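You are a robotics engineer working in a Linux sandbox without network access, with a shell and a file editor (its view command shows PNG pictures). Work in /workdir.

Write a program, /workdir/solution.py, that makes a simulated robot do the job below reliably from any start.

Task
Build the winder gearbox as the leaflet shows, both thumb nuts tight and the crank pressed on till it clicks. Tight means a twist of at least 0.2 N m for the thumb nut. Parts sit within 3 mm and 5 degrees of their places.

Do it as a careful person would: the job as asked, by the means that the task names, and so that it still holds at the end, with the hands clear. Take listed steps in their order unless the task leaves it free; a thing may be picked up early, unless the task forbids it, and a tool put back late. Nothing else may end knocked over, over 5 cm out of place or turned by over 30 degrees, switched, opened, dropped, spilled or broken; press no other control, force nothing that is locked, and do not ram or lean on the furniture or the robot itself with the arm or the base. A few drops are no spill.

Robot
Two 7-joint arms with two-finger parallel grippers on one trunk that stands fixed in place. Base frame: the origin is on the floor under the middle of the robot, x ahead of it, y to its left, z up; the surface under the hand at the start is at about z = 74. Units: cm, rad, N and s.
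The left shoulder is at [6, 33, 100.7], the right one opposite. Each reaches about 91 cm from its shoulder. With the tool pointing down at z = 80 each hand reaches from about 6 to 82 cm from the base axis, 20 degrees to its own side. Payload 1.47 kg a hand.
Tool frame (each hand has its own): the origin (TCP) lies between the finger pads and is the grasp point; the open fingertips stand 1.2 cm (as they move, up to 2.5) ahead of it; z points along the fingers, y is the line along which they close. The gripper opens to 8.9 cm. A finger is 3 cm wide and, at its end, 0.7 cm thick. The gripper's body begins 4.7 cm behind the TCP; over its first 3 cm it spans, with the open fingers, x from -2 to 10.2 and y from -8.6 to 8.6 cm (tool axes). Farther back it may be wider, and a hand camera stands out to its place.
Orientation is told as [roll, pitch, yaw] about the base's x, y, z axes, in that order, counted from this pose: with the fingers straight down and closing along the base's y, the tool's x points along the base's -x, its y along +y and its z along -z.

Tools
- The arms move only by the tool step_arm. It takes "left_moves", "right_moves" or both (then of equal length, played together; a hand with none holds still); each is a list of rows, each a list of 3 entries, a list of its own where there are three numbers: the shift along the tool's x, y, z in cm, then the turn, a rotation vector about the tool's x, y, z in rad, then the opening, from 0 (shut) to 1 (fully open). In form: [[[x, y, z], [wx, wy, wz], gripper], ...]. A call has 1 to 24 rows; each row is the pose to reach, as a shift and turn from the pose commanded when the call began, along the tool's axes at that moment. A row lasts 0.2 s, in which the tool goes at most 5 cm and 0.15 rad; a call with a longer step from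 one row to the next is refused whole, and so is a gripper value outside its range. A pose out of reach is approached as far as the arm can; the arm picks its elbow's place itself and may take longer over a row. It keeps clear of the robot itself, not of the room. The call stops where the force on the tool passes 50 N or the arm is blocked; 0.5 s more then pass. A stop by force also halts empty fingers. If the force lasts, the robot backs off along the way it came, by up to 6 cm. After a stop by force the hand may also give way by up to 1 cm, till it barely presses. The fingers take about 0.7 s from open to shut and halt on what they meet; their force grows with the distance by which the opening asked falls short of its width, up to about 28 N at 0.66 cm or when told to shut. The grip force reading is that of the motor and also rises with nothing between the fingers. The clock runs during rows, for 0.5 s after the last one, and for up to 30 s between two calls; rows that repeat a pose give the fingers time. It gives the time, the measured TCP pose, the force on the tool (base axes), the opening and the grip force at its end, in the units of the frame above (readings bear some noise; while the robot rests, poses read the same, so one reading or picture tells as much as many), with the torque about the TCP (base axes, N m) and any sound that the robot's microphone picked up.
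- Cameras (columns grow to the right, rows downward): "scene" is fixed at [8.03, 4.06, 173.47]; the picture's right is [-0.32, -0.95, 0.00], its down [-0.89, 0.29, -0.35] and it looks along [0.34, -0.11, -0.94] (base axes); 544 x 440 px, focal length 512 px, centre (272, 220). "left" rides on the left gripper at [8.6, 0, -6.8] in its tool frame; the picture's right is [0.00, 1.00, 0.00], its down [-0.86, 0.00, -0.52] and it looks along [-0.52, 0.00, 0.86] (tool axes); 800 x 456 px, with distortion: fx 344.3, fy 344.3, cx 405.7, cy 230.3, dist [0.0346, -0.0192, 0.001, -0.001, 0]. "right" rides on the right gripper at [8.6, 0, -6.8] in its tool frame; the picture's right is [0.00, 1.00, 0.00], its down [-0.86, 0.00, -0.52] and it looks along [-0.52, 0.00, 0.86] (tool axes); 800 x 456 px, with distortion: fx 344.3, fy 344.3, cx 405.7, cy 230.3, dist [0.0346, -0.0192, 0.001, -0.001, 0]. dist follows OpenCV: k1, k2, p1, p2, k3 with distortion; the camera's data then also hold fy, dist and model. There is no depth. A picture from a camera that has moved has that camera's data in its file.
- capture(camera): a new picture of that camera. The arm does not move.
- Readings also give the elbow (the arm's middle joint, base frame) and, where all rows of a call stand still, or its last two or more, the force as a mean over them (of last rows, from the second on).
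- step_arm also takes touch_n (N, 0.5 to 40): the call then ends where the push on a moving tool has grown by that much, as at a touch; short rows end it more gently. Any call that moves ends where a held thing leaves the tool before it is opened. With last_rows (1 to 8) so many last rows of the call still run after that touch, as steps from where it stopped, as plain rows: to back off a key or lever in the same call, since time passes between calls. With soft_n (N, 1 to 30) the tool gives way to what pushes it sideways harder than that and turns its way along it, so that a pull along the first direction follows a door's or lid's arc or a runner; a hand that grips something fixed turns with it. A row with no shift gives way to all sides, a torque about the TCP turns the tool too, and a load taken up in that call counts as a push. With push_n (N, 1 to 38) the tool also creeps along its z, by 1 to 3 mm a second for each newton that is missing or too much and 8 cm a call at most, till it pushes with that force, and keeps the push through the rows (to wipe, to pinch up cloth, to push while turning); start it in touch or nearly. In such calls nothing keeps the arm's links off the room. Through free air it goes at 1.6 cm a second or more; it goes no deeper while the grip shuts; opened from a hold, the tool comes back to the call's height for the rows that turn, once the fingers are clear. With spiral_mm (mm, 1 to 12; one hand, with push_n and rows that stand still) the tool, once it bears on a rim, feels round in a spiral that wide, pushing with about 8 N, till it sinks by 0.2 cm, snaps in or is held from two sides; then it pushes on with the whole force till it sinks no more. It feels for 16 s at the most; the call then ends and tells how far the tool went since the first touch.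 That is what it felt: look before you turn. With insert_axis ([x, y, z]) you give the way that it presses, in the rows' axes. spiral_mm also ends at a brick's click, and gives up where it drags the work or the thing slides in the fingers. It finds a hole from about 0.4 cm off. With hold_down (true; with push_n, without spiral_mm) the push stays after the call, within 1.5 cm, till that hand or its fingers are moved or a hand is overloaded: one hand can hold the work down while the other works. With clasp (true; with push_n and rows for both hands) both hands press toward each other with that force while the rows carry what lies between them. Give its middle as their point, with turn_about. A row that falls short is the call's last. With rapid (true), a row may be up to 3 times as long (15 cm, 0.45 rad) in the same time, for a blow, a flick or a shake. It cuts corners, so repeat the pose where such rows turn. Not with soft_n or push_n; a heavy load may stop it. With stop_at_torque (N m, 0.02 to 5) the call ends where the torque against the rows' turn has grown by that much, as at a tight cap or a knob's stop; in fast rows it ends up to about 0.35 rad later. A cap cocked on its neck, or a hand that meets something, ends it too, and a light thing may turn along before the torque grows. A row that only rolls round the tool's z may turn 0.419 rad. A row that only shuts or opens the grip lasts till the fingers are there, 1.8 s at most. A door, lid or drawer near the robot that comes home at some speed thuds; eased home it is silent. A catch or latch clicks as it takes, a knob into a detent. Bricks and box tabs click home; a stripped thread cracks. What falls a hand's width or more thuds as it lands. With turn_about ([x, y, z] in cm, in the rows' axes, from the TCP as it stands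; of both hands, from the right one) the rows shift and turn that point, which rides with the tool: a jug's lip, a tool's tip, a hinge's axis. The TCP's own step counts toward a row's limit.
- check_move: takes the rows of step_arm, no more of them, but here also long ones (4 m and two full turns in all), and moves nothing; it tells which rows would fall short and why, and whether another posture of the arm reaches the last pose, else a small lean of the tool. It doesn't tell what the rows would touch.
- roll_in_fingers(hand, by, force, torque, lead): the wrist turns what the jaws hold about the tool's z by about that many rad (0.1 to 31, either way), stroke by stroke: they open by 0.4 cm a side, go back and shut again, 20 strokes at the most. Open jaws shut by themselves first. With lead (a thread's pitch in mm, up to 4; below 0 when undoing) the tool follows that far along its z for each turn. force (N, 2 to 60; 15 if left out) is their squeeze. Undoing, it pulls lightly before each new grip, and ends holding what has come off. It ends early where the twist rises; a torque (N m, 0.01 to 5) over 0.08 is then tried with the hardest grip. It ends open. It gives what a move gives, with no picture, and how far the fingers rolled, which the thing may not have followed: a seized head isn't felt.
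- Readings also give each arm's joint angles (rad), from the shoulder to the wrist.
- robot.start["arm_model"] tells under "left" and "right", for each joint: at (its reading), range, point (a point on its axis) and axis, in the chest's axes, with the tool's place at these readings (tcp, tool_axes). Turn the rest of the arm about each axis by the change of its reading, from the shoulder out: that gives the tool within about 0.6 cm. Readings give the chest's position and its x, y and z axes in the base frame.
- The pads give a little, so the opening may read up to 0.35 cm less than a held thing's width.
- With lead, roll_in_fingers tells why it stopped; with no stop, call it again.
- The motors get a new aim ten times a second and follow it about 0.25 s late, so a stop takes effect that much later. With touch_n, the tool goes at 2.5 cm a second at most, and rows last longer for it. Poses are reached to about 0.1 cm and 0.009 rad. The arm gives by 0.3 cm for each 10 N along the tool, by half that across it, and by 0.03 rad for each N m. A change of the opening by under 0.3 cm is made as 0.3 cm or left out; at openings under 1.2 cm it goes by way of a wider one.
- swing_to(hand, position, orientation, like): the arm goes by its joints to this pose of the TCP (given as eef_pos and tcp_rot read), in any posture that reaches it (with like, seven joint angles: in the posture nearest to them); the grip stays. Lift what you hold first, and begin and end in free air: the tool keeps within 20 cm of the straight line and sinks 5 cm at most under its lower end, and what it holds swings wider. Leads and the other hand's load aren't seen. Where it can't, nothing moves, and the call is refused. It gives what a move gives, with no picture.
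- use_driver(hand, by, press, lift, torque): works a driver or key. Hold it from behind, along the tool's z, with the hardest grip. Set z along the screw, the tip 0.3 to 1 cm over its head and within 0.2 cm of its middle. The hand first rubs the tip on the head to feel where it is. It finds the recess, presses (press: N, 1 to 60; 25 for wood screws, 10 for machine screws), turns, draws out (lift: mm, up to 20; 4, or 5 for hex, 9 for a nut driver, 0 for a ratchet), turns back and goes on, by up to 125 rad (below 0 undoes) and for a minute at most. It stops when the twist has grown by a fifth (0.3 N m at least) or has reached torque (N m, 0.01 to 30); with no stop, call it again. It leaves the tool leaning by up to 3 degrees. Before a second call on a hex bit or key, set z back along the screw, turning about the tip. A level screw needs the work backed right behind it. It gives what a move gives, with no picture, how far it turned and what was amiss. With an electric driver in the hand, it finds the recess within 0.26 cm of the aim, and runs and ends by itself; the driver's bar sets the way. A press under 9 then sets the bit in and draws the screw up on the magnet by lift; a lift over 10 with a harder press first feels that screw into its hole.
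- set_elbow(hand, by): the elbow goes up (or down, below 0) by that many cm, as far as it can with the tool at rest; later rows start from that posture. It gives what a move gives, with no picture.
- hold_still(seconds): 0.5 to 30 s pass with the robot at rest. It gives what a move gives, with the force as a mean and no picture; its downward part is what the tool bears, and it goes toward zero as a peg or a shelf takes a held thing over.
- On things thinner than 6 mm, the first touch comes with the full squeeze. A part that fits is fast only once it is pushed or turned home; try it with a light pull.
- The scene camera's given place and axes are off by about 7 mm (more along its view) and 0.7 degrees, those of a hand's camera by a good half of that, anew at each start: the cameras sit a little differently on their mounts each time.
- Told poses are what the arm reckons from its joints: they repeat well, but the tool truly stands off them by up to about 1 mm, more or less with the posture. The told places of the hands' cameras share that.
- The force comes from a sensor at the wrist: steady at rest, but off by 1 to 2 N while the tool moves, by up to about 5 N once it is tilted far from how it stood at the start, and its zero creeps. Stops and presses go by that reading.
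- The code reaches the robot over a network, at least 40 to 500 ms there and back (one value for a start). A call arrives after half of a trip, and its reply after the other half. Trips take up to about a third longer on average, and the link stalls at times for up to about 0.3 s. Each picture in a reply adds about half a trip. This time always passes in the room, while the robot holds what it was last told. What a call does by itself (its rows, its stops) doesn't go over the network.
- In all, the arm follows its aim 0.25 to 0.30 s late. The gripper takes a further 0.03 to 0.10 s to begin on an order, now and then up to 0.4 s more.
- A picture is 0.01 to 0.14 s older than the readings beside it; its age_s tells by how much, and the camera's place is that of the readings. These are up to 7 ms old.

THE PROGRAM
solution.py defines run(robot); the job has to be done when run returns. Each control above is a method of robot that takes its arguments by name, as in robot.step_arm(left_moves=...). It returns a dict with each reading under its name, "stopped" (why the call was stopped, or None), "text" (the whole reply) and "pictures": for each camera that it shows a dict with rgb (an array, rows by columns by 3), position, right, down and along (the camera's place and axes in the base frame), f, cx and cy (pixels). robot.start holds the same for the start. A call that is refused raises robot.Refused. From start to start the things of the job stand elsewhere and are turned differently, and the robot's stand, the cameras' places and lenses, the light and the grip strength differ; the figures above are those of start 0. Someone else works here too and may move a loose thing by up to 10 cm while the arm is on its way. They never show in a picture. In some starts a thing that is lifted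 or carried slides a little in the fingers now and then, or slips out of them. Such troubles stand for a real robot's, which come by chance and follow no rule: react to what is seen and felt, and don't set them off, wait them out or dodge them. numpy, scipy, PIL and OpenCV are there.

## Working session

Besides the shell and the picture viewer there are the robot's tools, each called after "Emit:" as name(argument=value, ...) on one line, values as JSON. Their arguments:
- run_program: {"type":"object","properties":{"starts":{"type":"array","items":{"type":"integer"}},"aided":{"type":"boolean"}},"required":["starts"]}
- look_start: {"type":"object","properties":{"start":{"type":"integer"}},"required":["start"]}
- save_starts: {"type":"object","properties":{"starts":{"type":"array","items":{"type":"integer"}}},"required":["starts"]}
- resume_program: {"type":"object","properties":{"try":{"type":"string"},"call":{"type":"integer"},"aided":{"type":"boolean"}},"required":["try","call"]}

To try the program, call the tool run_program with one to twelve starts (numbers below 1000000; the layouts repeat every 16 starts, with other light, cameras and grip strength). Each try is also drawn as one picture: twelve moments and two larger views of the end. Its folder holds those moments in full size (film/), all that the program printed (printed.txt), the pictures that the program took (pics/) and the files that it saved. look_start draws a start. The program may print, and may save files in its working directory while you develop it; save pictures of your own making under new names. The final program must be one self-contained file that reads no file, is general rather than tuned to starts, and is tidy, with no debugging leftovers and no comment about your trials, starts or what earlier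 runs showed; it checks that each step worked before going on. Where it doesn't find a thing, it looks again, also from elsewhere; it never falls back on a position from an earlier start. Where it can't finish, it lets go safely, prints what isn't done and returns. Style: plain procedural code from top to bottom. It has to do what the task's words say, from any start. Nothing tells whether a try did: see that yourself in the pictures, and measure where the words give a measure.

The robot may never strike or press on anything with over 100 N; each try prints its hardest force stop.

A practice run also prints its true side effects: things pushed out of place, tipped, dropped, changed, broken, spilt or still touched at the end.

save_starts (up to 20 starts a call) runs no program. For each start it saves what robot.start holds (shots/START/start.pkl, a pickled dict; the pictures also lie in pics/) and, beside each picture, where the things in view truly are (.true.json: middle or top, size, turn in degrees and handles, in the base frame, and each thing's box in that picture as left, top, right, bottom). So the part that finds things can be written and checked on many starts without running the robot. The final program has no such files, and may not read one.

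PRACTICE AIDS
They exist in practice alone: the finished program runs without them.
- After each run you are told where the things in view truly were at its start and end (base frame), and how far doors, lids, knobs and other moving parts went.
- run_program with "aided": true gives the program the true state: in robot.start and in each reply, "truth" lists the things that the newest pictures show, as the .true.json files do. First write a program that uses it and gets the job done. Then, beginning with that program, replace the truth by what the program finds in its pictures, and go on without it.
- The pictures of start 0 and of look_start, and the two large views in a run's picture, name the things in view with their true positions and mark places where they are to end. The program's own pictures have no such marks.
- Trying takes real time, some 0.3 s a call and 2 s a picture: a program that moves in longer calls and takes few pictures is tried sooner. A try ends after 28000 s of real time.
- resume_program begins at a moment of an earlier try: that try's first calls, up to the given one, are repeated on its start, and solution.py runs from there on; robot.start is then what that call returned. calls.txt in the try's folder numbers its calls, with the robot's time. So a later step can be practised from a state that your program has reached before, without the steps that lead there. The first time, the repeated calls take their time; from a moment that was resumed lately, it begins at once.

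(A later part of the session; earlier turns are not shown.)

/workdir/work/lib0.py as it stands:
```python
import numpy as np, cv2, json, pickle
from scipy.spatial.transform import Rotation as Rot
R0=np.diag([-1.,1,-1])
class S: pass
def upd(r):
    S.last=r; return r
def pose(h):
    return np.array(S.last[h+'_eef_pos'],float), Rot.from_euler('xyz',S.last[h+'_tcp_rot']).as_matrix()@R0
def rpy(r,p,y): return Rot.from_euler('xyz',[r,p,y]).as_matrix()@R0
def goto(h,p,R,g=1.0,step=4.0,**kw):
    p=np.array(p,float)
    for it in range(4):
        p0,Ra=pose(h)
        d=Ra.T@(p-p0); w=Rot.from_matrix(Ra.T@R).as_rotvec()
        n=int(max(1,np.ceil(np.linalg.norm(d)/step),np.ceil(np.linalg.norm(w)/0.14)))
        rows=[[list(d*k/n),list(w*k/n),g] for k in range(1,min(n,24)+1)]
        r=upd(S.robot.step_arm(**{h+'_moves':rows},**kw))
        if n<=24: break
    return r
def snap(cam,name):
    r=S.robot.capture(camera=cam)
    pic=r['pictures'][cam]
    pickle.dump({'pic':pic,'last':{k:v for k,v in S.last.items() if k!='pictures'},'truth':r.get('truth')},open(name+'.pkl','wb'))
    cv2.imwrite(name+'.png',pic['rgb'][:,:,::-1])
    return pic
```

View /workdir/work/leaf2.png

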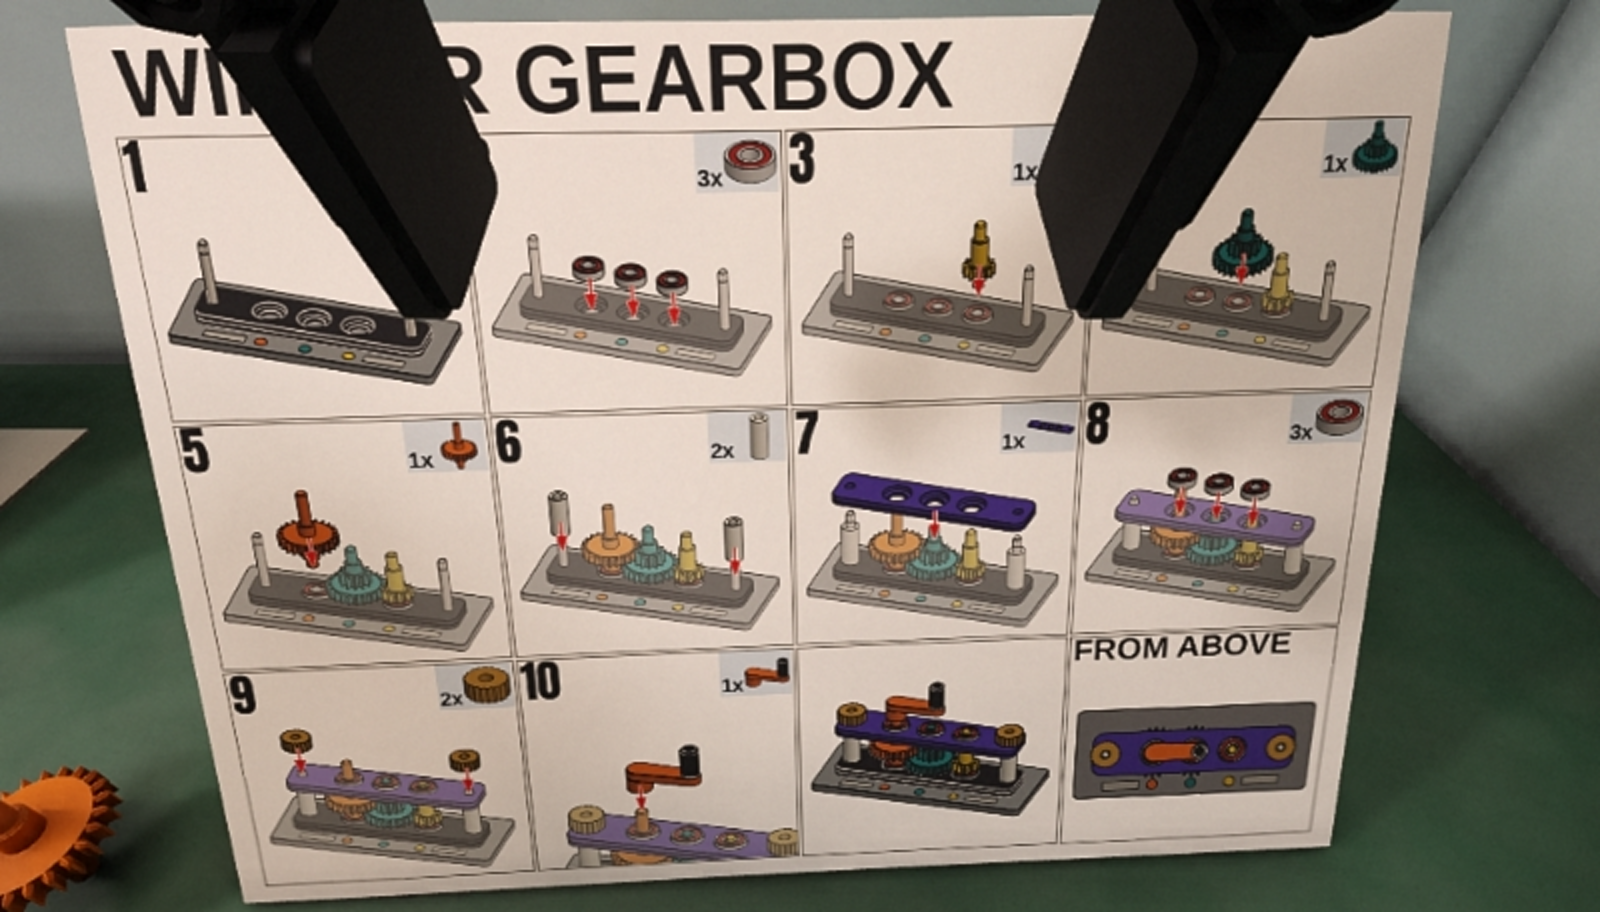

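View /workdir/work/leaf5.png

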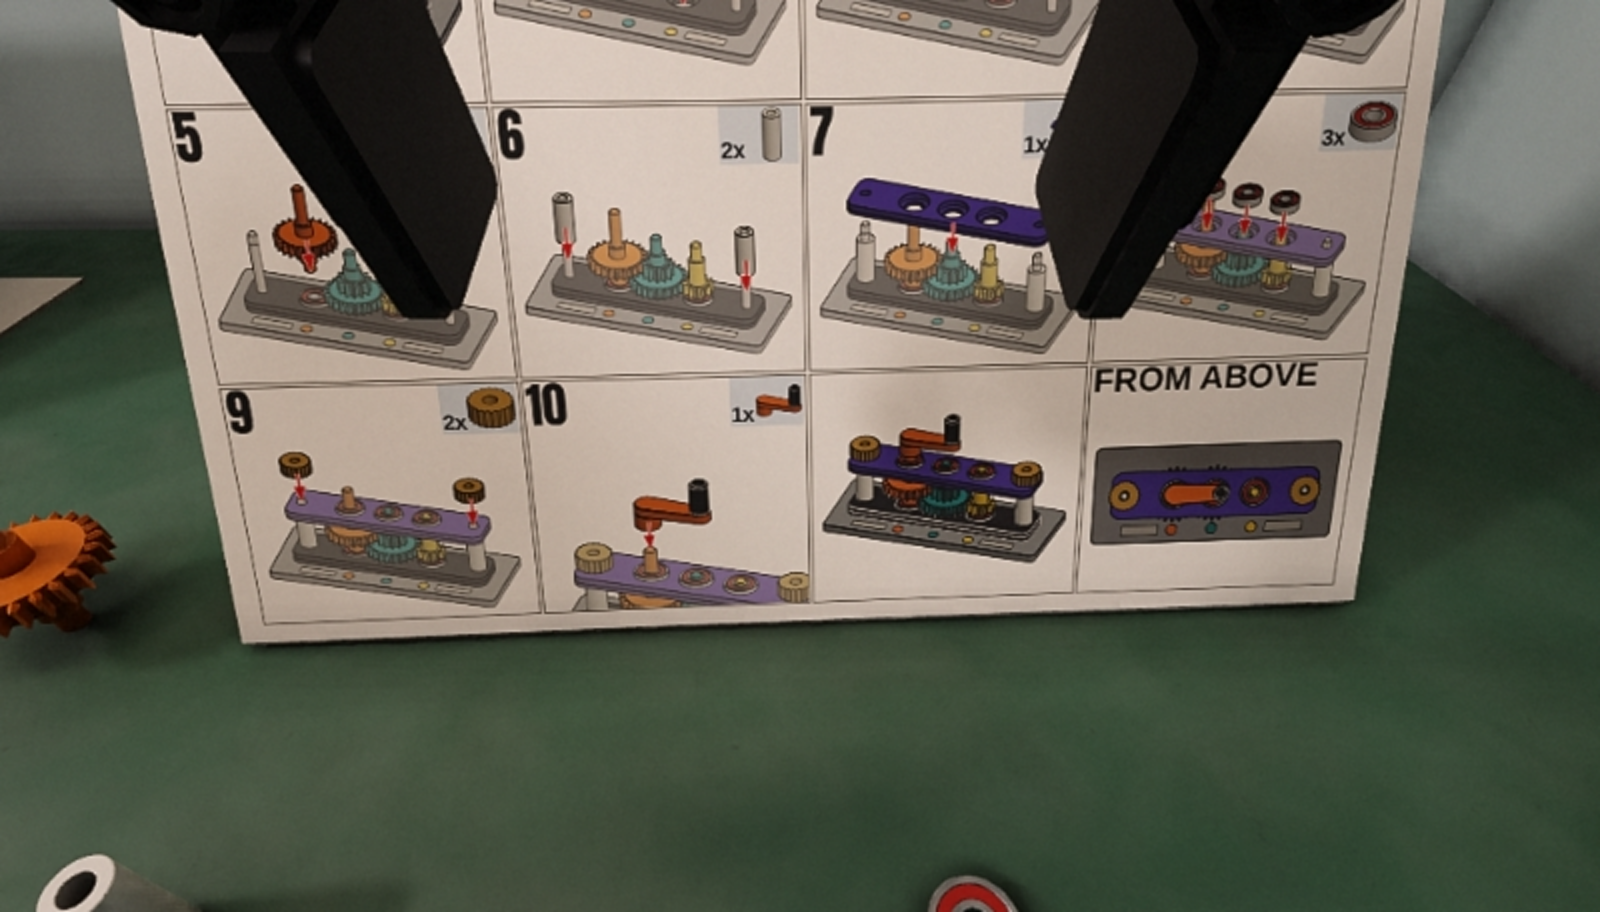

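```bash
cd /workdir; cat >> work/lib0.py <<'E'
CAM=np.array([8.6,0,-6.8])
def lookpose(t,az,pitch,dist):
    R=rpy(0,-pitch,az)
    al=R@np.array([-0.516,0,0.857])
    c=np.array(t,float)-al*dist
    return c-R@CAM,R
def swing(h,p,R,**kw):
    e=Rot.from_matrix(R@R0).as_euler('xyz')
    return upd(S.robot.swing_to(hand=h,position=[float(x) for x in p],orientation=[float(x) for x in e],**kw))
def look(h,t,az,pitch,dist,name):
    p,R=lookpose(t,az,pitch,dist)
    p0,Ra=pose(h)
    try:
        goto(h,[p0[0],p0[1],max(p0[2],92)],Ra)
        swing(h,[p[0],p[1],max(92,p[2])],R)
        r=goto(h,p,R)
        print(name,np.round(p,1),r[h+'_eef_pos'],r[h+'_tcp_rot'],r[h+'_joint angles'],r['stopped'])
        snap(h,name)
    except S.robot.Refused as e: print(name,'refused',e)
E
cat work/lib0.py > solution.py; cat >> solution.py <<'E'
def run(robot):
    S.robot=robot; S.last=robot.start
    h='left'
    look(h,[32.7,27.9,75],0.3,-0.45,14,'crank_top')
    look(h,[32.7,27.9,75],3.05,0.4,14,'crank_sock')
    look(h,[67.8,23,79],0.2,0.6,14,'cg_side')
    look(h,[67.8,23,80],0.2,-0.45,14,'cg_top')
    look(h,[48.2,28.7,77],-0.5+6.283*0,0.6,14,'dg_side')
    look(h,[47.5,18.3,77],0.0,0.6,14,'sp_side')
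    look(h,[47.5,18.3,77],0.0,-0.45,18,'holder_top')
    look(h,[37.5,11.9,75],0.0,-0.45,14,'plate_top')
    look(h,[37.5,11.9,75],0.0,0.2,14,'plate_obl')
    goto(h,[40,35,100],rpy(0,0,0.3))
    h='right'
    look(h,[48.5,-7,76],0.0,-0.45,16,'base_top')
    look(h,[48.5,-7,77],0.0,0.55,16,'base_side')
    look(h,[48.5,-7,76],0.0,0,14,'base_obl')
    look(h,[47.9,-43.2,75],-0.5,0,12.5,'nut')
    look(h,[45,-31,75],-0.2,0,12.5,'bearing')
    look(h,[37.5,-6.1,77],0,0,13,'spacer')
E
```

```text
(no output)
```

Emit:
run_program(starts=[0])

```text
start 0: the program ran to its end; ended at 80 s after 59 calls; force stops 1, the hardest at 50 N; side effects: none; picture: runs/003_start0/film.png
truly, at the start (base frame, cm): crank gear middle [67.8, 23.0, 77.9], turned 9.0 degrees; double gear middle [48.2, 28.7, 77.0], turned 162.0 degrees; spool pinion middle [47.5, 18.3, 77.3], turned -5.0 degrees; ball bearing middle [32.3, -27.7, 74.4], turned 153.0 degrees; ball bearing middle [38.7, -14.9, 74.4], turned 76.0 degrees; ball bearing middle [32.0, -36.5, 74.4], turned 152.0 degrees; ball bearing middle [45.0, -31.0, 74.4], turned 55.0 degrees; ball bearing middle [52.0, -26.3, 74.4], turned -136.0 degrees; ball bearing middle [57.5, -9.4, 74.4], turned -51.0 degrees; bearing plate middle [37.5, 11.9, 74.4], turned -92.0 degrees; spacer tube middle [37.5, -6.1, 76.0], turned 173.0 degrees; spacer tube middle [57.5, 12.7, 76.0], turned 134.0 degrees; thumb nut middle [28.1, -6.1, 74.6], turned -164.0 degrees; thumb nut middle [47.9, -43.2, 74.6], turned -137.0 degrees; crank middle [32.7, 27.9, 74.9], turned -94.0 degrees; gear holder middle [47.3, 16.4, 74.7], turned -87.0 degrees
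truly, at the end (base frame, cm): crank gear middle [67.8, 23.0, 77.9], turned 9.0 degrees; double gear middle [48.2, 28.7, 77.0], turned 162.0 degrees; spool pinion middle [47.5, 18.3, 77.3], turned -5.0 degrees; ball bearing middle [32.3, -27.7, 74.4], turned 153.0 degrees; ball bearing middle [38.7, -14.9, 74.4], turned 76.0 degrees; ball bearing middle [52.0, -26.3, 74.4], turned -136.0 degrees; ball bearing middle [57.5, -9.4, 74.4], turned -51.0 degrees; bearing plate middle [37.5, 11.9, 74.4], turned -92.0 degrees; spacer tube middle [37.5, -6.1, 76.0], turned 173.0 degrees; spacer tube middle [57.5, 12.7, 76.0], turned 134.0 degrees; thumb nut middle [28.1, -6.1, 74.6], turned -164.0 degrees; thumb nut middle [47.9, -43.2, 74.6], turned -137.0 degrees; crank middle [32.7, 27.9, 74.9], turned -94.0 degrees; gearbox base middle [48.5, -7.0, 77.8], turned -90.0 degrees; gear holder middle [47.3, 16.4, 74.7], turned -87.0 degrees; red bracket middle [44.0, 36.2, 75.0], turned -98.0 degrees
crank_top [36.  28.9 79.1] [36.11, 28.89, 79.18] [0.002, 0.452, 0.299] [0.953, 0.188, -0.909, 2.447, 0.33, 1.044, -3.058] None
crank_sock [33.5 27.8 80.3] [33.54, 27.74, 80.32] [0.002, -0.405, 3.049] [-0.312, -0.005, 0.48, 2.552, 0.038, 0.998, 0.047] None
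cg_side [66.  22.6 84.1] [65.98, 22.61, 83.98] [0.0, -0.599, 0.197] [-0.161, 0.44, 0.332, 2.032, -1.264, 0.319, -1.689] None
cg_top refused it found no way there; nothing moved
dg_side [46.6 29.6 82.1] [46.66, 29.62, 82.02] [-0.004, -0.595, -0.497] [-0.457, 0.145, 0.108, 2.676, -1.367, -0.431, -2.557] None
sp_side [45.7 18.3 82.1] [45.77, 18.32, 82.12] [-0.004, -0.602, 0.002] [0.323, 0.014, -0.052, 2.585, -1.855, 0.155, -1.056] None
holder_top [50.6 18.3 85.1] [50.62, 18.29, 85.04] [0.005, 0.45, 0.005] [-0.463, 0.682, 0.906, 1.71, -0.34, 1.429, -2.578] None
plate_top [41.  11.9 79.1] [40.98, 11.88, 78.97] [0.0, 0.454, -0.002] [-0.415, 0.604, 0.927, 2.066, -0.281, 1.127, -2.449] None
plate_obl [37.8 11.9 80.4] [37.78, 11.94, 80.39] [0.002, -0.204, -0.005] [0.286, -0.049, 0.314, 2.7, -0.311, 0.335, -2.258] None
base_top [51.8 -7.  82.1] [51.8, -6.96, 82.11] [-0.004, 0.448, 0.005] [-0.152, 0.876, 0.84, 1.468, -0.37, 1.438, -2.423] None
base_side [45.2 -7.  83.1] [45.24, -7.0, 83.09] [-0.002, -0.544, 0.002] [0.834, 0.096, -0.244, 2.477, -1.199, 0.293, -1.426] None
base_obl [49.9 -7.  81.2] [49.77, -7.01, 81.16] [-0.002, 0.005, -0.003] [0.145, 0.379, 0.408, 2.065, -0.216, 0.744, -2.45] None
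nut [ 49.8 -44.2  78.9] [50.63, -42.71, 91.57] [-0.082, -0.038, -0.478] [-0.298, 0.007, 0.122, 2.192, -0.113, 0.934, -2.772] stopped in row 2 (right hand): the force on the tool passed its limit at 50 N (the readings are from after the stop); the commanded pose is now the measured one
bearing [ 47.1 -31.4  78.9] [47.09, -31.46, 78.88] [-0.002, 0.004, -0.199] [0.737, 0.185, -0.681, 2.454, 0.22, 0.559, -3.067] None
spacer [39.4 -6.1 81.3] [39.36, -5.94, 81.34] [0.0, 0.001, -0.002] [0.974, 0.133, -0.291, 2.382, 0.066, 0.634, -2.51] None
```

```bash
cd /workdir; cat > work/mont.py <<'E'
import sys,cv2,numpy as np
# mont.py out cols scale crop(x0,y0,x1,y1|-) files...
out,cols,sc,crop=sys.argv[1],int(sys.argv[2]),float(sys.argv[3]),sys.argv[4]
ims=[]
for f in sys.argv[5:]:
    im=cv2.imread(f)
    if crop!='-':
        x0,y0,x1,y1=map(int,crop.split(',')); im=im[y0:y1,x0:x1]
    im=cv2.resize(im,None,fx=sc,fy=sc,interpolation=cv2.INTER_CUBIC if sc>1 else cv2.INTER_AREA)
    cv2.putText(im,f.split('/')[-1][:-4],(3,14),0,0.5,(0,255,255),1); ims.append(im)
H=max(i.shape[0] for i in ims);W=max(i.shape[1] for i in ims)
ims=[cv2.copyMakeBorder(i,0,H-i.shape[0],0,W-i.shape[1],0) for i in ims]
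while len(ims)%cols: ims.append(ims[0]*0)
cv2.imwrite(out,np.vstack([np.hstack(ims[k:k+cols]) for k in range(0,len(ims),cols)]))
E
cd runs/003_start0; python3 ../../work/mont.py ../../work/m.png 3 2 275,90,535,350 crank_top.png crank_sock.png cg_side.png dg_side.png sp_side.png bearing.png; python3 ../../work/mont.py ../../work/m2.png 2 1 - holder_top.png plate_top.png plate_obl.png base_top.png base_side.png base_obl.png
```

```text
(no output)
```

View /workdir/work/m.png

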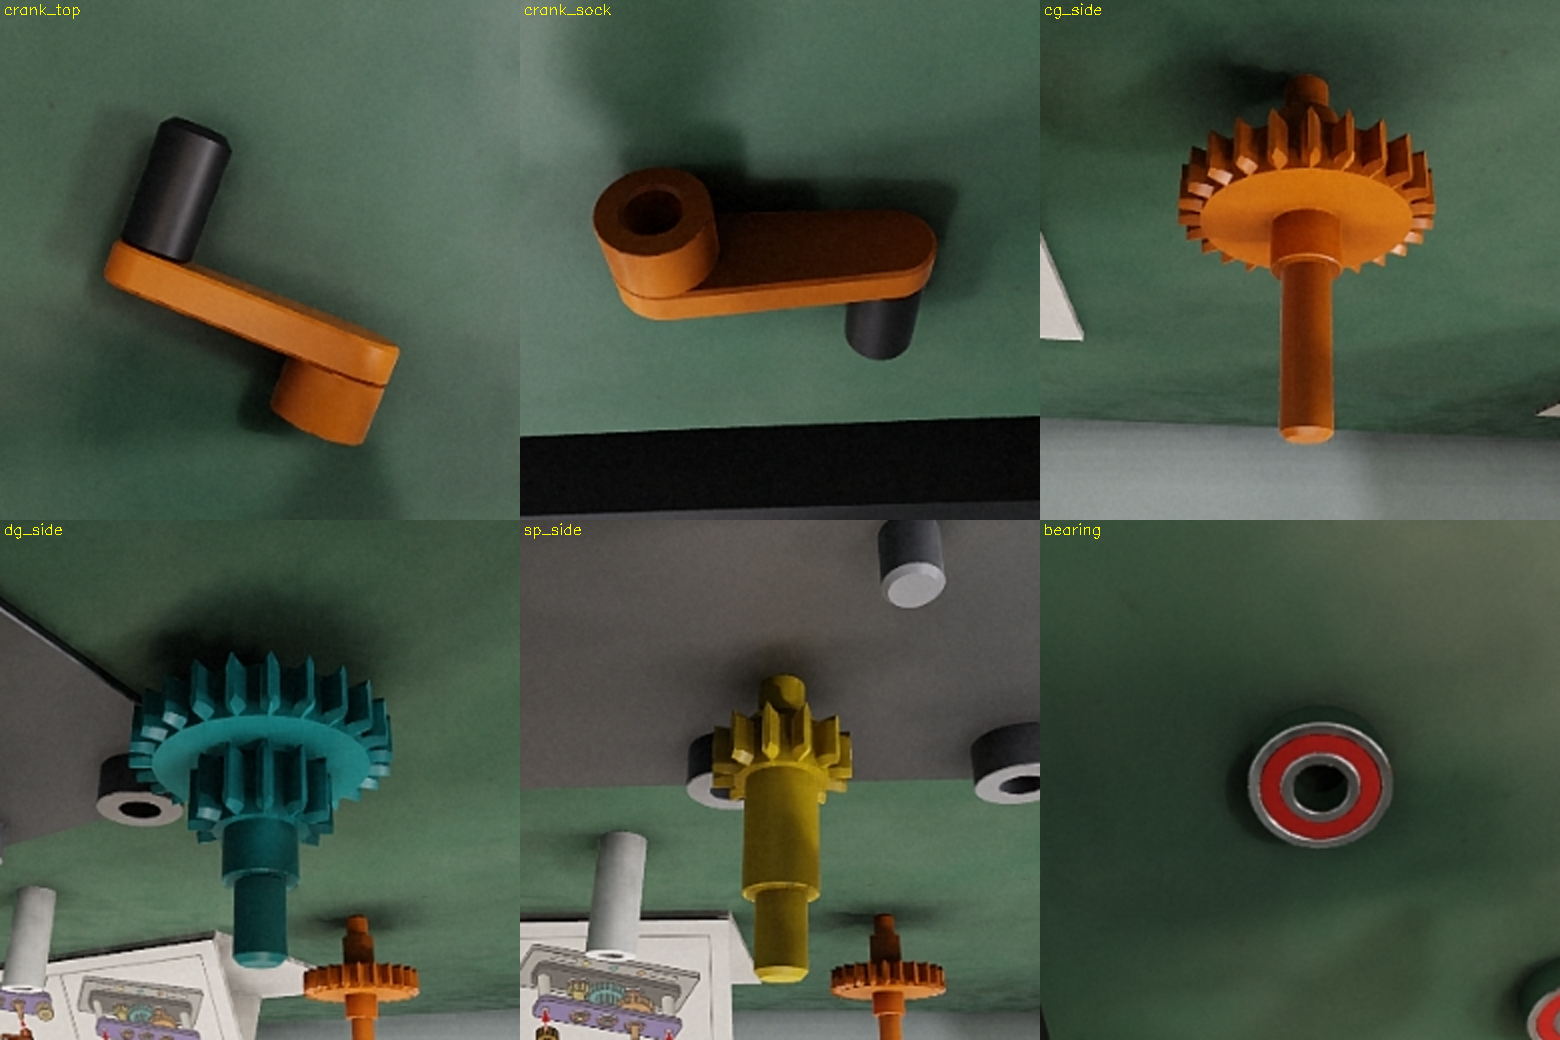

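View /workdir/work/m2.png

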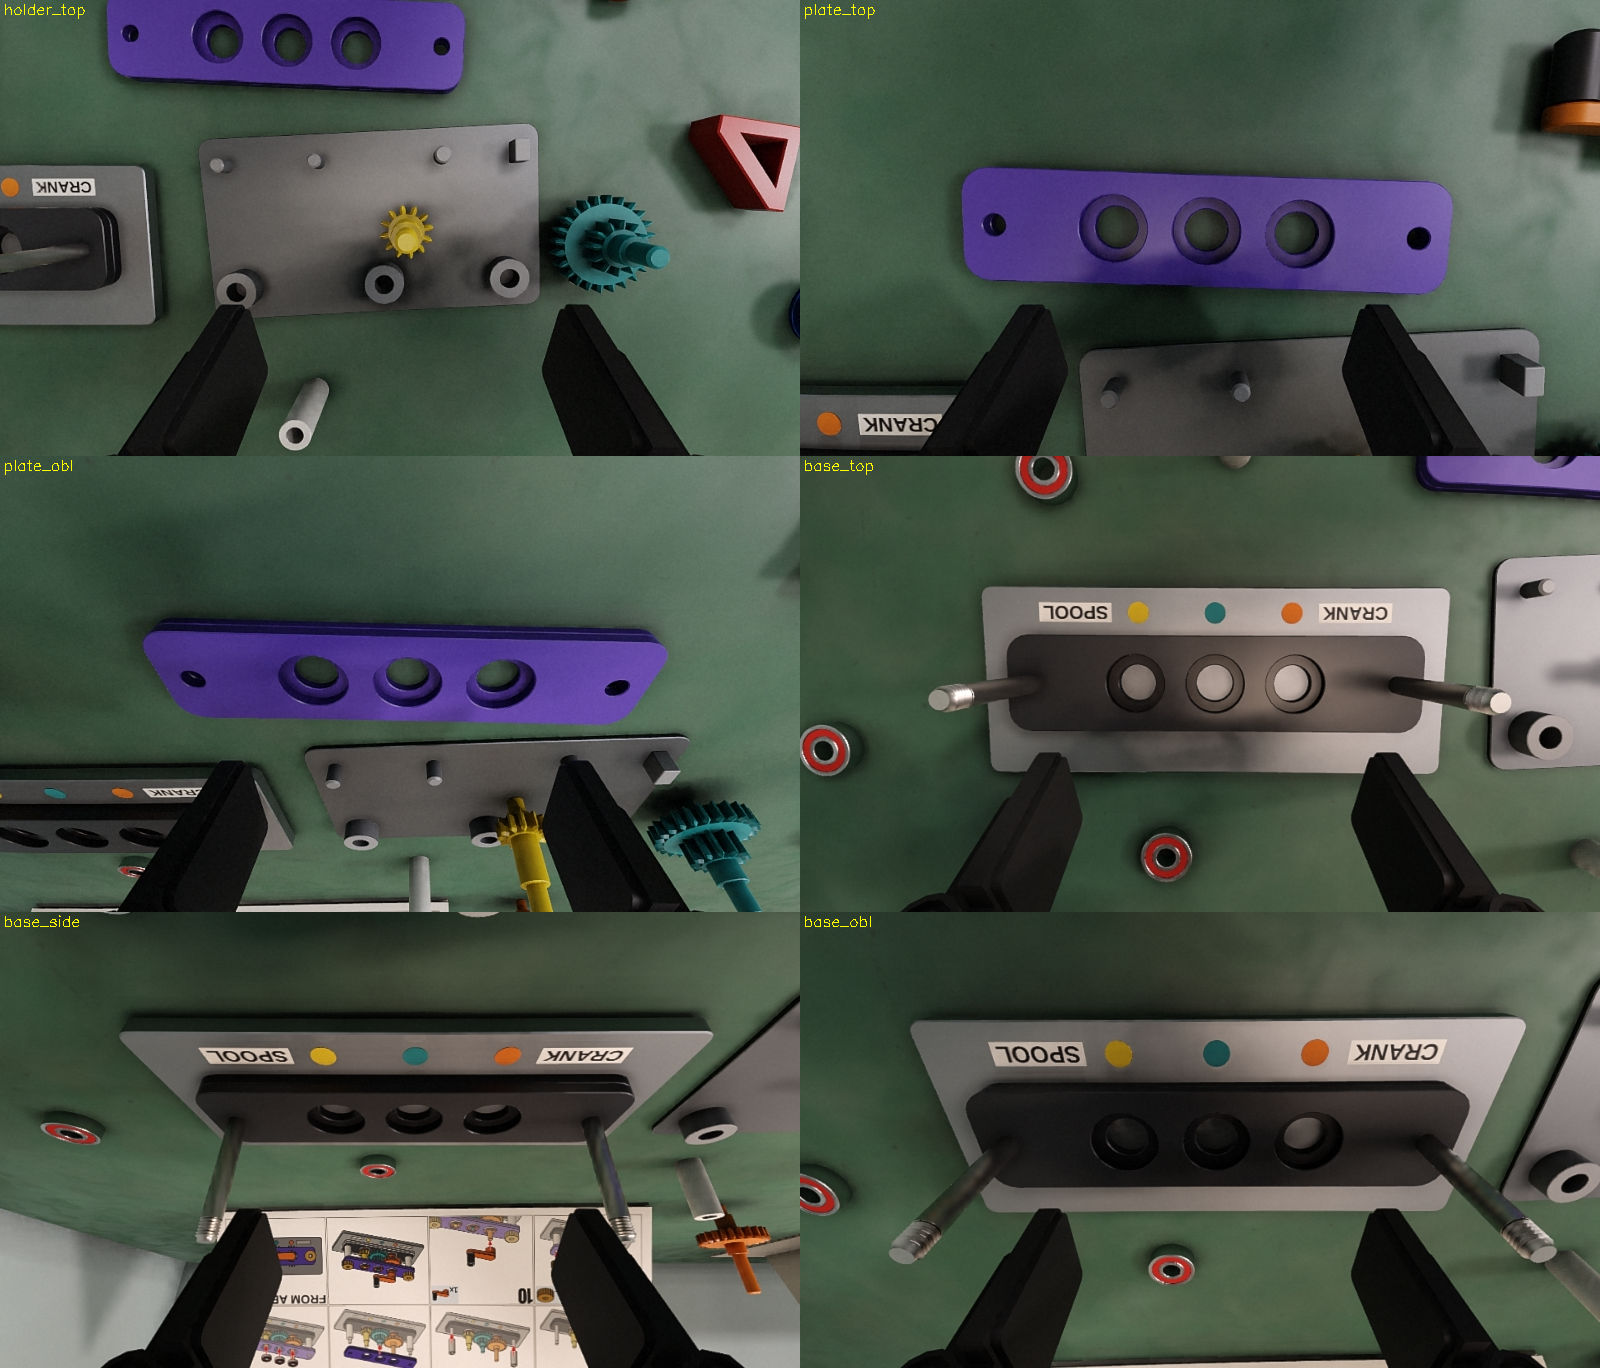

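View /workdir/runs/003_start0/film.png

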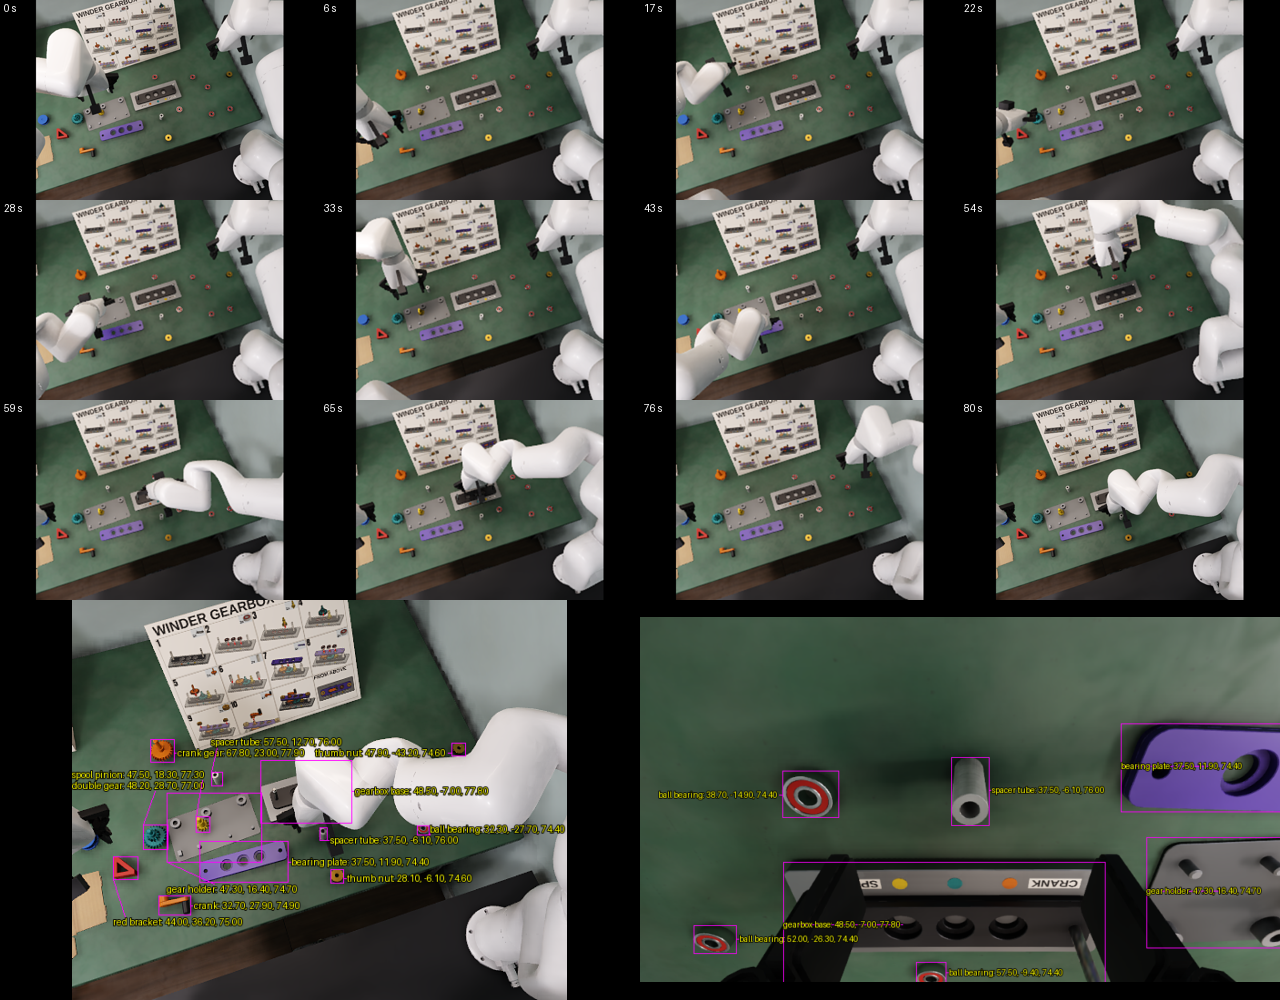

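```bash
cd /workdir; cat > work/lib1.py <<'E'
import numpy as np, cv2, json, pickle
from scipy.spatial.transform import Rotation as Rot
R0=np.diag([-1.,1,-1])
class S: g={'left':1.0,'right':1.0}
def upd(r):
    S.last=r; return r
def pose(h):
    return np.array(S.last[h+'_eef_pos'],float), Rot.from_euler('xyz',S.last[h+'_tcp_rot']).as_matrix()@R0
def orient(yaw,tilt=(0,0)):
    return Rot.from_rotvec([tilt[0],tilt[1],0]).as_matrix()@Rot.from_euler('z',yaw).as_matrix()@R0
def split(R):
    z=-R[:,2]; ax=np.cross([0,0,1],z); s=np.linalg.norm(ax)
    t=ax/s*np.arctan2(s,z[2]) if s>1e-9 else np.zeros(3)
    M=Rot.from_rotvec(-t).as_matrix()@R@R0
    return np.arctan2(M[1,0],M[0,0]),t[:2]
def wrap(a): return (a+np.pi)%(2*np.pi)-np.pi
def goto(h,p,yaw,tilt=(0,0),g=None,step=4.0,**kw):
    p=np.array(p,float); tilt=np.array(tilt,float)
    if g is not None: S.g[h]=g
    for it in range(4):
        p0,Ra=pose(h); y0,t0=split(Ra)
        sy=33 if h=='left' else -33
        j7=S.last[h+'_joint angles'][6]
        sg=1
        d0=np.arctan2(p0[1]-sy,p0[0]-6); d1=np.arctan2(p[1]-sy,p[0]-6)
        s0=j7+wrap(y0-d0-np.pi-j7); s1=wrap(yaw-d1-np.pi)
        dy=s1+d1-s0-d0
        n=int(max(1,np.ceil(np.linalg.norm(p-p0)/step),np.ceil((abs(dy)+np.linalg.norm(tilt-t0))/0.14)))
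        rows=[]
        for k in range(1,min(n,24)+1):
            R=orient(y0+dy*k/n,t0+(tilt-t0)*k/n)
            rows.append([list(Ra.T@(p-p0)*k/n),list(Rot.from_matrix(Ra.T@R).as_rotvec()),S.g[h]])
        r=upd(S.robot.step_arm(**{h+'_moves':rows},**kw))
        if n<=24: break
    return r
def rel(h,d,n=1,g=None,w=(0,0,0),**kw):
    if g is not None: S.g[h]=g
    p0,Ra=pose(h); d=Ra.T@np.array(d,float); w=Ra.T@np.array(w,float)
    return upd(S.robot.step_arm(**{h+'_moves':[[list(d*k/n),list(w*k/n),S.g[h]] for k in range(1,n+1)]},**kw))
def snap(cam,name):
    r=S.robot.capture(camera=cam)
    pic=r['pictures'][cam]
    pickle.dump({'pic':pic,'last':{k:v for k,v in S.last.items() if k!='pictures'},'r':{k:v for k,v in r.items() if k!='pictures'}},open(name+'.pkl','wb'))
    cv2.imwrite(name+'.png',pic['rgb'][:,:,::-1])
    return pic
def say(h,tag=''):
    r=S.last
    print(tag,r[h+'_eef_pos'],r[h+'_tcp_rot'],'F',r[h+'_wrist_force'],'M',r[h+'_moment'],'w',r[h+'_grip_width'],r[h+'_gripper_force'],'q',r[h+'_joint angles'],r['stopped'] or '')
E
cat work/lib1.py > solution.py; cat >> solution.py <<'E'
def run(robot):
    S.robot=robot; S.last=robot.start
    goto('left',[35,38,103],0.5); say('left')
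    h='right'
    goto(h,[44,-25,100],-0.3); say(h)
    k=0
    for yaw,off,z,tilt in [(-0.1,(0,0),88,(0,0)),(-0.1,(3,0),85,(0,0)),(-0.1,(0,5),88,(0,0)),(-0.1,(0,-5),93,(0,0)),(-0.8,(0,0),88,(0,0)),(-1.57,(0,0),88,(0,0)),(-1.57,(0,-3),85,(0,0)),(-2.3,(0,0),88,(0,0)),(-3.1,(0,0),88,(0,0)),(-3.1,(-4,0),88,(0,-0.5)),(2.3,(0,0),88,(0,0)),(1.57,(0,0),88,(0,0)),(1.57,(0,4),87,(-0.4,0)),(1.57,(0,-3),89,(0.4,0)),(0.9,(0,0),88,(0,0))]:
        goto(h,[48.5+off[0],-7+off[1],z],yaw,tilt); say(h,k); snap(h,f'cal{k}'); k+=1
    goto(h,[40,-21,90],1.57)
    goto(h,[40,-21,80],1.57); say(h)
    for g in (1.0,0.8,0.6,0.45,0.3,0.15,0.0):
        rel(h,[0,0,0],g=g); snap(h,f'fing{int(g*100)}')
        goto(h,[40,-21,77.2],1.57)
        r=rel(h,[0,0,-2.4],n=16,touch_n=3); say(h,f'touch {g}')
        if g==1.0: print(r['text'])
        goto(h,[40,-21,80],1.57)
    for d in (0.02,0.02,0.02,0.05,0.05,0.1,-0.02,-0.02,-0.05,-0.05,-0.1):
        r=rel(h,[d,d,0]); print(d,r[h+'_eef_pos'],r[h+'_tcp_rot'])
E
```

```text
(no output)
```

Emit:
run_program(starts=[0])

```text
start 0: the program ran to its end; ended at 141 s after 143 calls; force stops 0; side effects: gb base is still touched; picture: runs/004_start0/film.png
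truly, at the start (base frame, cm): crank gear middle [67.8, 23.0, 77.9], turned 9.0 degrees; double gear middle [48.2, 28.7, 77.0], turned 162.0 degrees; spool pinion middle [47.5, 18.3, 77.3], turned -5.0 degrees; ball bearing middle [32.3, -27.7, 74.4], turned 153.0 degrees; ball bearing middle [38.7, -14.9, 74.4], turned 76.0 degrees; ball bearing middle [32.0, -36.5, 74.4], turned 152.0 degrees; ball bearing middle [45.0, -31.0, 74.4], turned 55.0 degrees; ball bearing middle [52.0, -26.3, 74.4], turned -136.0 degrees; ball bearing middle [57.5, -9.4, 74.4], turned -51.0 degrees; bearing plate middle [37.5, 11.9, 74.4], turned -92.0 degrees; spacer tube middle [37.5, -6.1, 76.0], turned 173.0 degrees; spacer tube middle [57.5, 12.7, 76.0], turned 134.0 degrees; thumb nut middle [28.1, -6.1, 74.6], turned -164.0 degrees; thumb nut middle [47.9, -43.2, 74.6], turned -137.0 degrees; crank middle [32.7, 27.9, 74.9], turned -94.0 degrees; gear holder middle [47.3, 16.4, 74.7], turned -87.0 degrees
truly, at the end (base frame, cm): crank gear middle [67.8, 23.0, 77.9], turned 9.0 degrees; double gear middle [48.2, 28.7, 77.0], turned 162.0 degrees; spool pinion middle [47.5, 18.3, 77.3], turned -5.0 degrees; ball bearing middle [32.3, -27.7, 74.4], turned 153.0 degrees; ball bearing middle [38.7, -14.9, 74.4], turned 76.0 degrees; ball bearing middle [32.0, -36.5, 74.4], turned 152.0 degrees; ball bearing middle [45.0, -31.0, 74.4], turned 55.0 degrees; ball bearing middle [52.0, -26.3, 74.4], turned -136.0 degrees; ball bearing middle [57.5, -9.4, 74.4], turned -51.0 degrees; bearing plate middle [37.5, 11.9, 74.4], turned -92.0 degrees; spacer tube middle [37.5, -6.1, 76.0], turned 173.0 degrees; spacer tube middle [57.5, 12.7, 76.0], turned 134.0 degrees; thumb nut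 middle [47.9, -43.2, 74.6], turned -137.0 degrees; crank middle [32.7, 27.9, 74.9], turned -94.0 degrees; gearbox base middle [48.5, -7.0, 77.8], turned -90.0 degrees; gear holder middle [47.3, 16.4, 74.7], turned -87.0 degrees
3, 0.04, 0.0]
left_grip_width: 8.87
left_gripper_force: 0.0
left_joint angles: [0.375, -0.705, -0.403, 2.412, -0.26, 1.401, -2.534]
left_elbow: [-7.5, 40.5, 126.09]
right_eef_pos: [48.3, -10.38, 89.15]
right_tcp_rot: [-0.005, 0.002, -0.297]
right_wrist_force: [0.1, 0.0, -0.2]
right_moment: [0.0, 0.02, 0.02]
right_grip_width: 8.87
right_gripper_force: 0.0
right_joint angles: [-1.559, -1.752, 1.115, 1.993, 1.55, 2.059, 3.063]
right_elbow: [10.41, -3.69, 97.69]
right joints allow a turn about the tool's z of: [0.0, -6.109]
chest position: [0.0, 0.0, 100.69]
chest axes: [[1.0, 0.0, 0.0], [0.0, 1.0, 0.0], [0.0, 0.0, 1.0]]
touch 0.8 [48.24, -10.36, 86.75] [-0.014, 0.009, -0.288] F [-0.1, -0.1, -0.2] M [0.01, -0.02, 0.02] w 7.07 0.0 q [-1.515, -1.726, 1.201, 2.014, 1.541, 1.979, 3.063] 
touch 0.6 [48.17, -10.35, 84.45] [-0.014, 0.009, -0.279] F [0.0, -0.2, 0.0] M [0.03, 0.0, 0.01] w 5.27 0.1 q [-1.501, -1.78, 1.23, 2.039, 1.597, 1.974, 3.061] 
touch 0.45 [48.01, -10.23, 81.87] [-0.016, 0.011, -0.262] F [-0.3, 0.0, -0.2] M [0.01, -0.04, 0.02] w 4.0 0.1 q [-1.428, -1.616, 1.395, 2.059, 1.511, 1.758, 3.056] 
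touch 0.3 [48.01, -10.24, 79.51] [-0.016, 0.011, -0.262] F [-0.2, -0.1, -0.1] M [0.02, -0.02, 0.02] w 2.68 0.1 q [-1.422, -1.672, 1.428, 2.072, 1.576, 1.754, 3.058] 
touch 0.15 [47.93, -10.38, 78.55] [-0.015, 0.011, -0.271] F [-0.3, 0.1, 0.4] M [-0.01, 0.01, 0.02] w 1.28 0.0 q [-1.412, -1.646, 1.466, 2.08, 1.571, 1.709, 3.065] stopped in row 9 (right hand): the force on the tool changed by as much as was asked; the commanded pose now lies on the row's line, as far along as the tool got
touch 0.0 [47.94, -10.36, 78.41] [-0.015, 0.012, -0.271] F [-0.1, -0.1, 0.4] M [-0.02, 0.0, 0.02] w 0.0 22.8 q [-1.412, -1.646, 1.47, 2.079, 1.571, 1.705, 3.065] stopped in row 3 (right hand): the force on the tool changed by as much as was asked; the commanded pose now lies on the row's line, as far along as the tool got
0.02 [47.95, -10.35, 78.41] [-0.015, 0.011, -0.271]
0.02 [47.95, -10.35, 78.41] [-0.015, 0.011, -0.271]
0.02 [47.95, -10.35, 78.41] [-0.015, 0.011, -0.271]
0.05 [48.0, -10.34, 78.42] [-0.015, 0.011, -0.271]
0.05 [48.02, -10.22, 78.43] [-0.016, 0.01, -0.262]
0.1 [48.04, -10.01, 78.42] [-0.014, 0.012, -0.253]
-0.02 [48.04, -9.99, 78.41] [-0.016, 0.012, -0.253]
-0.02 [48.02, -9.96, 78.41] [-0.014, 0.012, -0.253]
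-0.05 [47.95, -10.02, 78.43] [-0.012, 0.012, -0.258]
-0.05 [47.97, -10.22, 78.42] [-0.014, 0.014, -0.26]
-0.1 [47.97, -10.33, 78.46] [-0.014, 0.01, -0.262]
```

```bash
cd /workdir; head -20 runs/004_start0/printed.txt | cut -c1-250
```

```text
 [35.08, 38.0, 102.99] [0.0, 0.002, 0.501] F [0.2, -0.2, -0.3] M [0.02, 0.02, 0.01] w 8.87 0.0 q [0.375, -0.705, -0.405, 2.412, -0.26, 1.401, -2.534] 
 [43.95, -24.99, 99.98] [-0.004, 0.002, -0.298] F [-0.1, 0.4, 0.0] M [-0.06, -0.01, 0.01] w 8.87 0.1 q [-1.176, -0.791, 1.059, 2.196, 0.672, 1.442, 3.06] 
0 [48.59, -6.98, 88.0] [0.001, -0.002, -0.103] F [0.2, -0.2, -0.1] M [0.03, 0.03, 0.01] w 8.87 0.0 q [-1.374, -1.115, 1.522, 1.969, 1.131, 1.44, 3.063] 
1 [51.51, -6.97, 85.05] [0.005, 0.0, -0.103] F [0.0, 0.6, -0.3] M [-0.09, 0.0, 0.01] w 8.87 0.0 q [-1.489, -1.143, 1.616, 1.894, 1.178, 1.398, 3.046] 
2 [48.42, -2.24, 88.02] [0.002, -0.004, -0.085] F [-0.2, 0.1, 0.0] M [-0.01, -0.03, 0.01] w 8.87 0.1 q [-1.48, -1.66, 1.203, 1.845, 1.56, 1.946, 3.06] 
3 [48.4, -11.75, 93.13] [-0.001, 0.002, -0.106] F [-0.2, 0.3, 0.2] M [-0.03, -0.02, -0.01] w 8.87 0.1 q [-1.562, -1.597, 1.11, 1.958, 1.408, 2.007, 2.84] 
4 [48.48, -10.48, 91.6] [-0.007, -0.002, -0.298] F [-0.2, 0.1, 0.2] M [-0.02, -0.03, 0.0] w 8.87 0.1 q [-1.588, -1.712, 1.072, 1.955, 1.51, 2.084, 3.058] 
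5 [48.48, -10.47, 91.63] [-0.005, 0.0, -0.297] F [-0.2, 0.0, -0.1] M [0.01, -0.03, 0.01] w 8.87 0.0 q [-1.588, -1.71, 1.072, 1.955, 1.51, 2.084, 3.056] 
6 [48.48, -10.48, 91.62] [-0.005, 0.0, -0.297] F [-0.1, 0.0, 0.2] M [0.0, -0.02, 0.0] w 8.87 0.1 q [-1.588, -1.71, 1.072, 1.955, 1.51, 2.084, 3.056] 
7 [48.48, -10.48, 91.62] [-0.005, 0.0, -0.297] F [-0.1, 0.1, 0.1] M [-0.02, 0.0, 0.0] w 8.87 0.0 q [-1.588, -1.71, 1.072, 1.955, 1.51, 2.084, 3.056] 
8 [48.49, -10.47, 91.62] [-0.005, 0.0, -0.297] F [-0.3, 0.0, 0.0] M [0.0, -0.04, 0.0] w 8.87 0.0 q [-1.588, -1.71, 1.072, 1.955, 1.51, 2.084, 3.056] 
9 [48.48, -10.48, 91.62] [-0.005, 0.0, -0.297] F [-0.4, 0.0, 0.0] M [0.01, -0.05, 0.0] w 8.87 0.0 q [-1.588, -1.71, 1.072, 1.955, 1.51, 2.084, 3.056] 
10 [48.48, -10.47, 91.62] [-0.005, 0.0, -0.297] F [-0.2, 0.1, -0.2] M [-0.01, -0.04, 0.0] w 8.87 0.0 q [-1.588, -1.71, 1.072, 1.955, 1.51, 2.084, 3.056] 
11 [48.49, -10.47, 91.62] [-0.005, 0.0, -0.297] F [-0.3, 0.1, -0.1] M [-0.02, -0.05, 0.01] w 8.87 0.1 q [-1.588, -1.71, 1.072, 1.955, 1.51, 2.084, 3.056] 
12 [48.49, -10.48, 91.62] [-0.005, 0.0, -0.297] F [-0.3, 0.0, 0.1] M [0.0, -0.05, 0.01] w 8.87 0.0 q [-1.588, -1.71, 1.072, 1.955, 1.51, 2.084, 3.056] 
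13 [48.48, -10.48, 91.62] [-0.005, 0.0, -0.297] F [0.1, 0.3, 0.1] M [-0.05, 0.01, 0.01] w 8.87 0.1 q [-1.588, -1.71, 1.072, 1.955, 1.51, 2.084, 3.056] 
14 [48.48, -10.47, 91.62] [-0.005, 0.0, -0.297] F [-0.2, 0.1, 0.1] M [-0.02, -0.04, 0.0] w 8.87 0.0 q [-1.588, -1.71, 1.072, 1.955, 1.51, 2.084, 3.056] 
 [48.48, -10.47, 91.62] [-0.005, 0.0, -0.297] F [-0.3, -0.2, -0.1] M [0.02, -0.05, 0.0] w 8.87 0.1 q [-1.588, -1.71, 1.072, 1.955, 1.51, 2.084, 3.056] 
touch 1.0 [48.3, -10.38, 89.15] [-0.005, 0.002, -0.297] F [0.1, 0.0, -0.2] M [0.0, 0.02, 0.02] w 8.87 0.0 q [-1.559, -1.752, 1.115, 1.993, 1.55, 2.059, 3.063] 
time: 55.1
```

```bash
cd /workdir; sed -i "s/j7=S.last\[h+'_joint angles'\]\[6\]/j7=S.last[h+'_joint angles'][6]*(1 if h=='left' else -1)/" work/lib1.py
cat work/lib1.py > solution.py; cat >> solution.py <<'E'
def run(robot):
    S.robot=robot; S.last=robot.start
    goto('left',[35,38,103],0.5); say('left')
    h='right'
    goto(h,[44,-25,100],0.9); say(h)
    k=0
    for yaw,off,z,tilt in [(0.9,(0,0),88,(0,0)),(1.57,(0,0),88,(0,0)),(1.57,(0,4),87,(-0.4,0)),(1.57,(0,-3),89,(0.4,0)),(2.3,(0,0),88,(0,0)),(3.14,(0,0),88,(0,0)),(3.14,(-3,0),85,(0,0)),(3.14,(0,5),88,(0,0)),(3.14,(0,-5),93,(0,0)),(3.14,(0,0),88,(0,-0.5)),(-2.3,(0,0),88,(0,0)),(-1.57,(0,0),88,(0,0)),(-1.57,(0,-3),85,(0,0)),(-0.8,(0,0),88,(0,0)),(0,(0,0),88,(0,0)),(0,(2,0),85,(0,0))]:
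        goto(h,[48.5+off[0],-7+off[1],z],yaw,tilt); say(h,k); snap(h,f'cal{k}'); k+=1
    rel(h,[0,0,6],n=2)
    goto(h,[40,-21,90],1.57)
    goto(h,[40,-21,80],1.57); say(h)
    for g in (1.0,0.8,0.6,0.45,0.3,0.15,0.0):
        rel(h,[0,0,0],g=g); snap(h,f'fing{int(g*100)}')
        goto(h,[40,-21,77.2],1.57)
        r=rel(h,[0,0,-2.4],n=24,touch_n=3); say(h,f'touch {g}')
        goto(h,[40,-21,80],1.57)
    for d in (0.02,0.02,0.02,0.05,0.05,0.1,-0.02,-0.02,-0.05,-0.05,-0.1):
        r=rel(h,[d,d,0]); print(d,r[h+'_eef_pos'],r[h+'_tcp_rot'])
E
```

```text
(no output)
```

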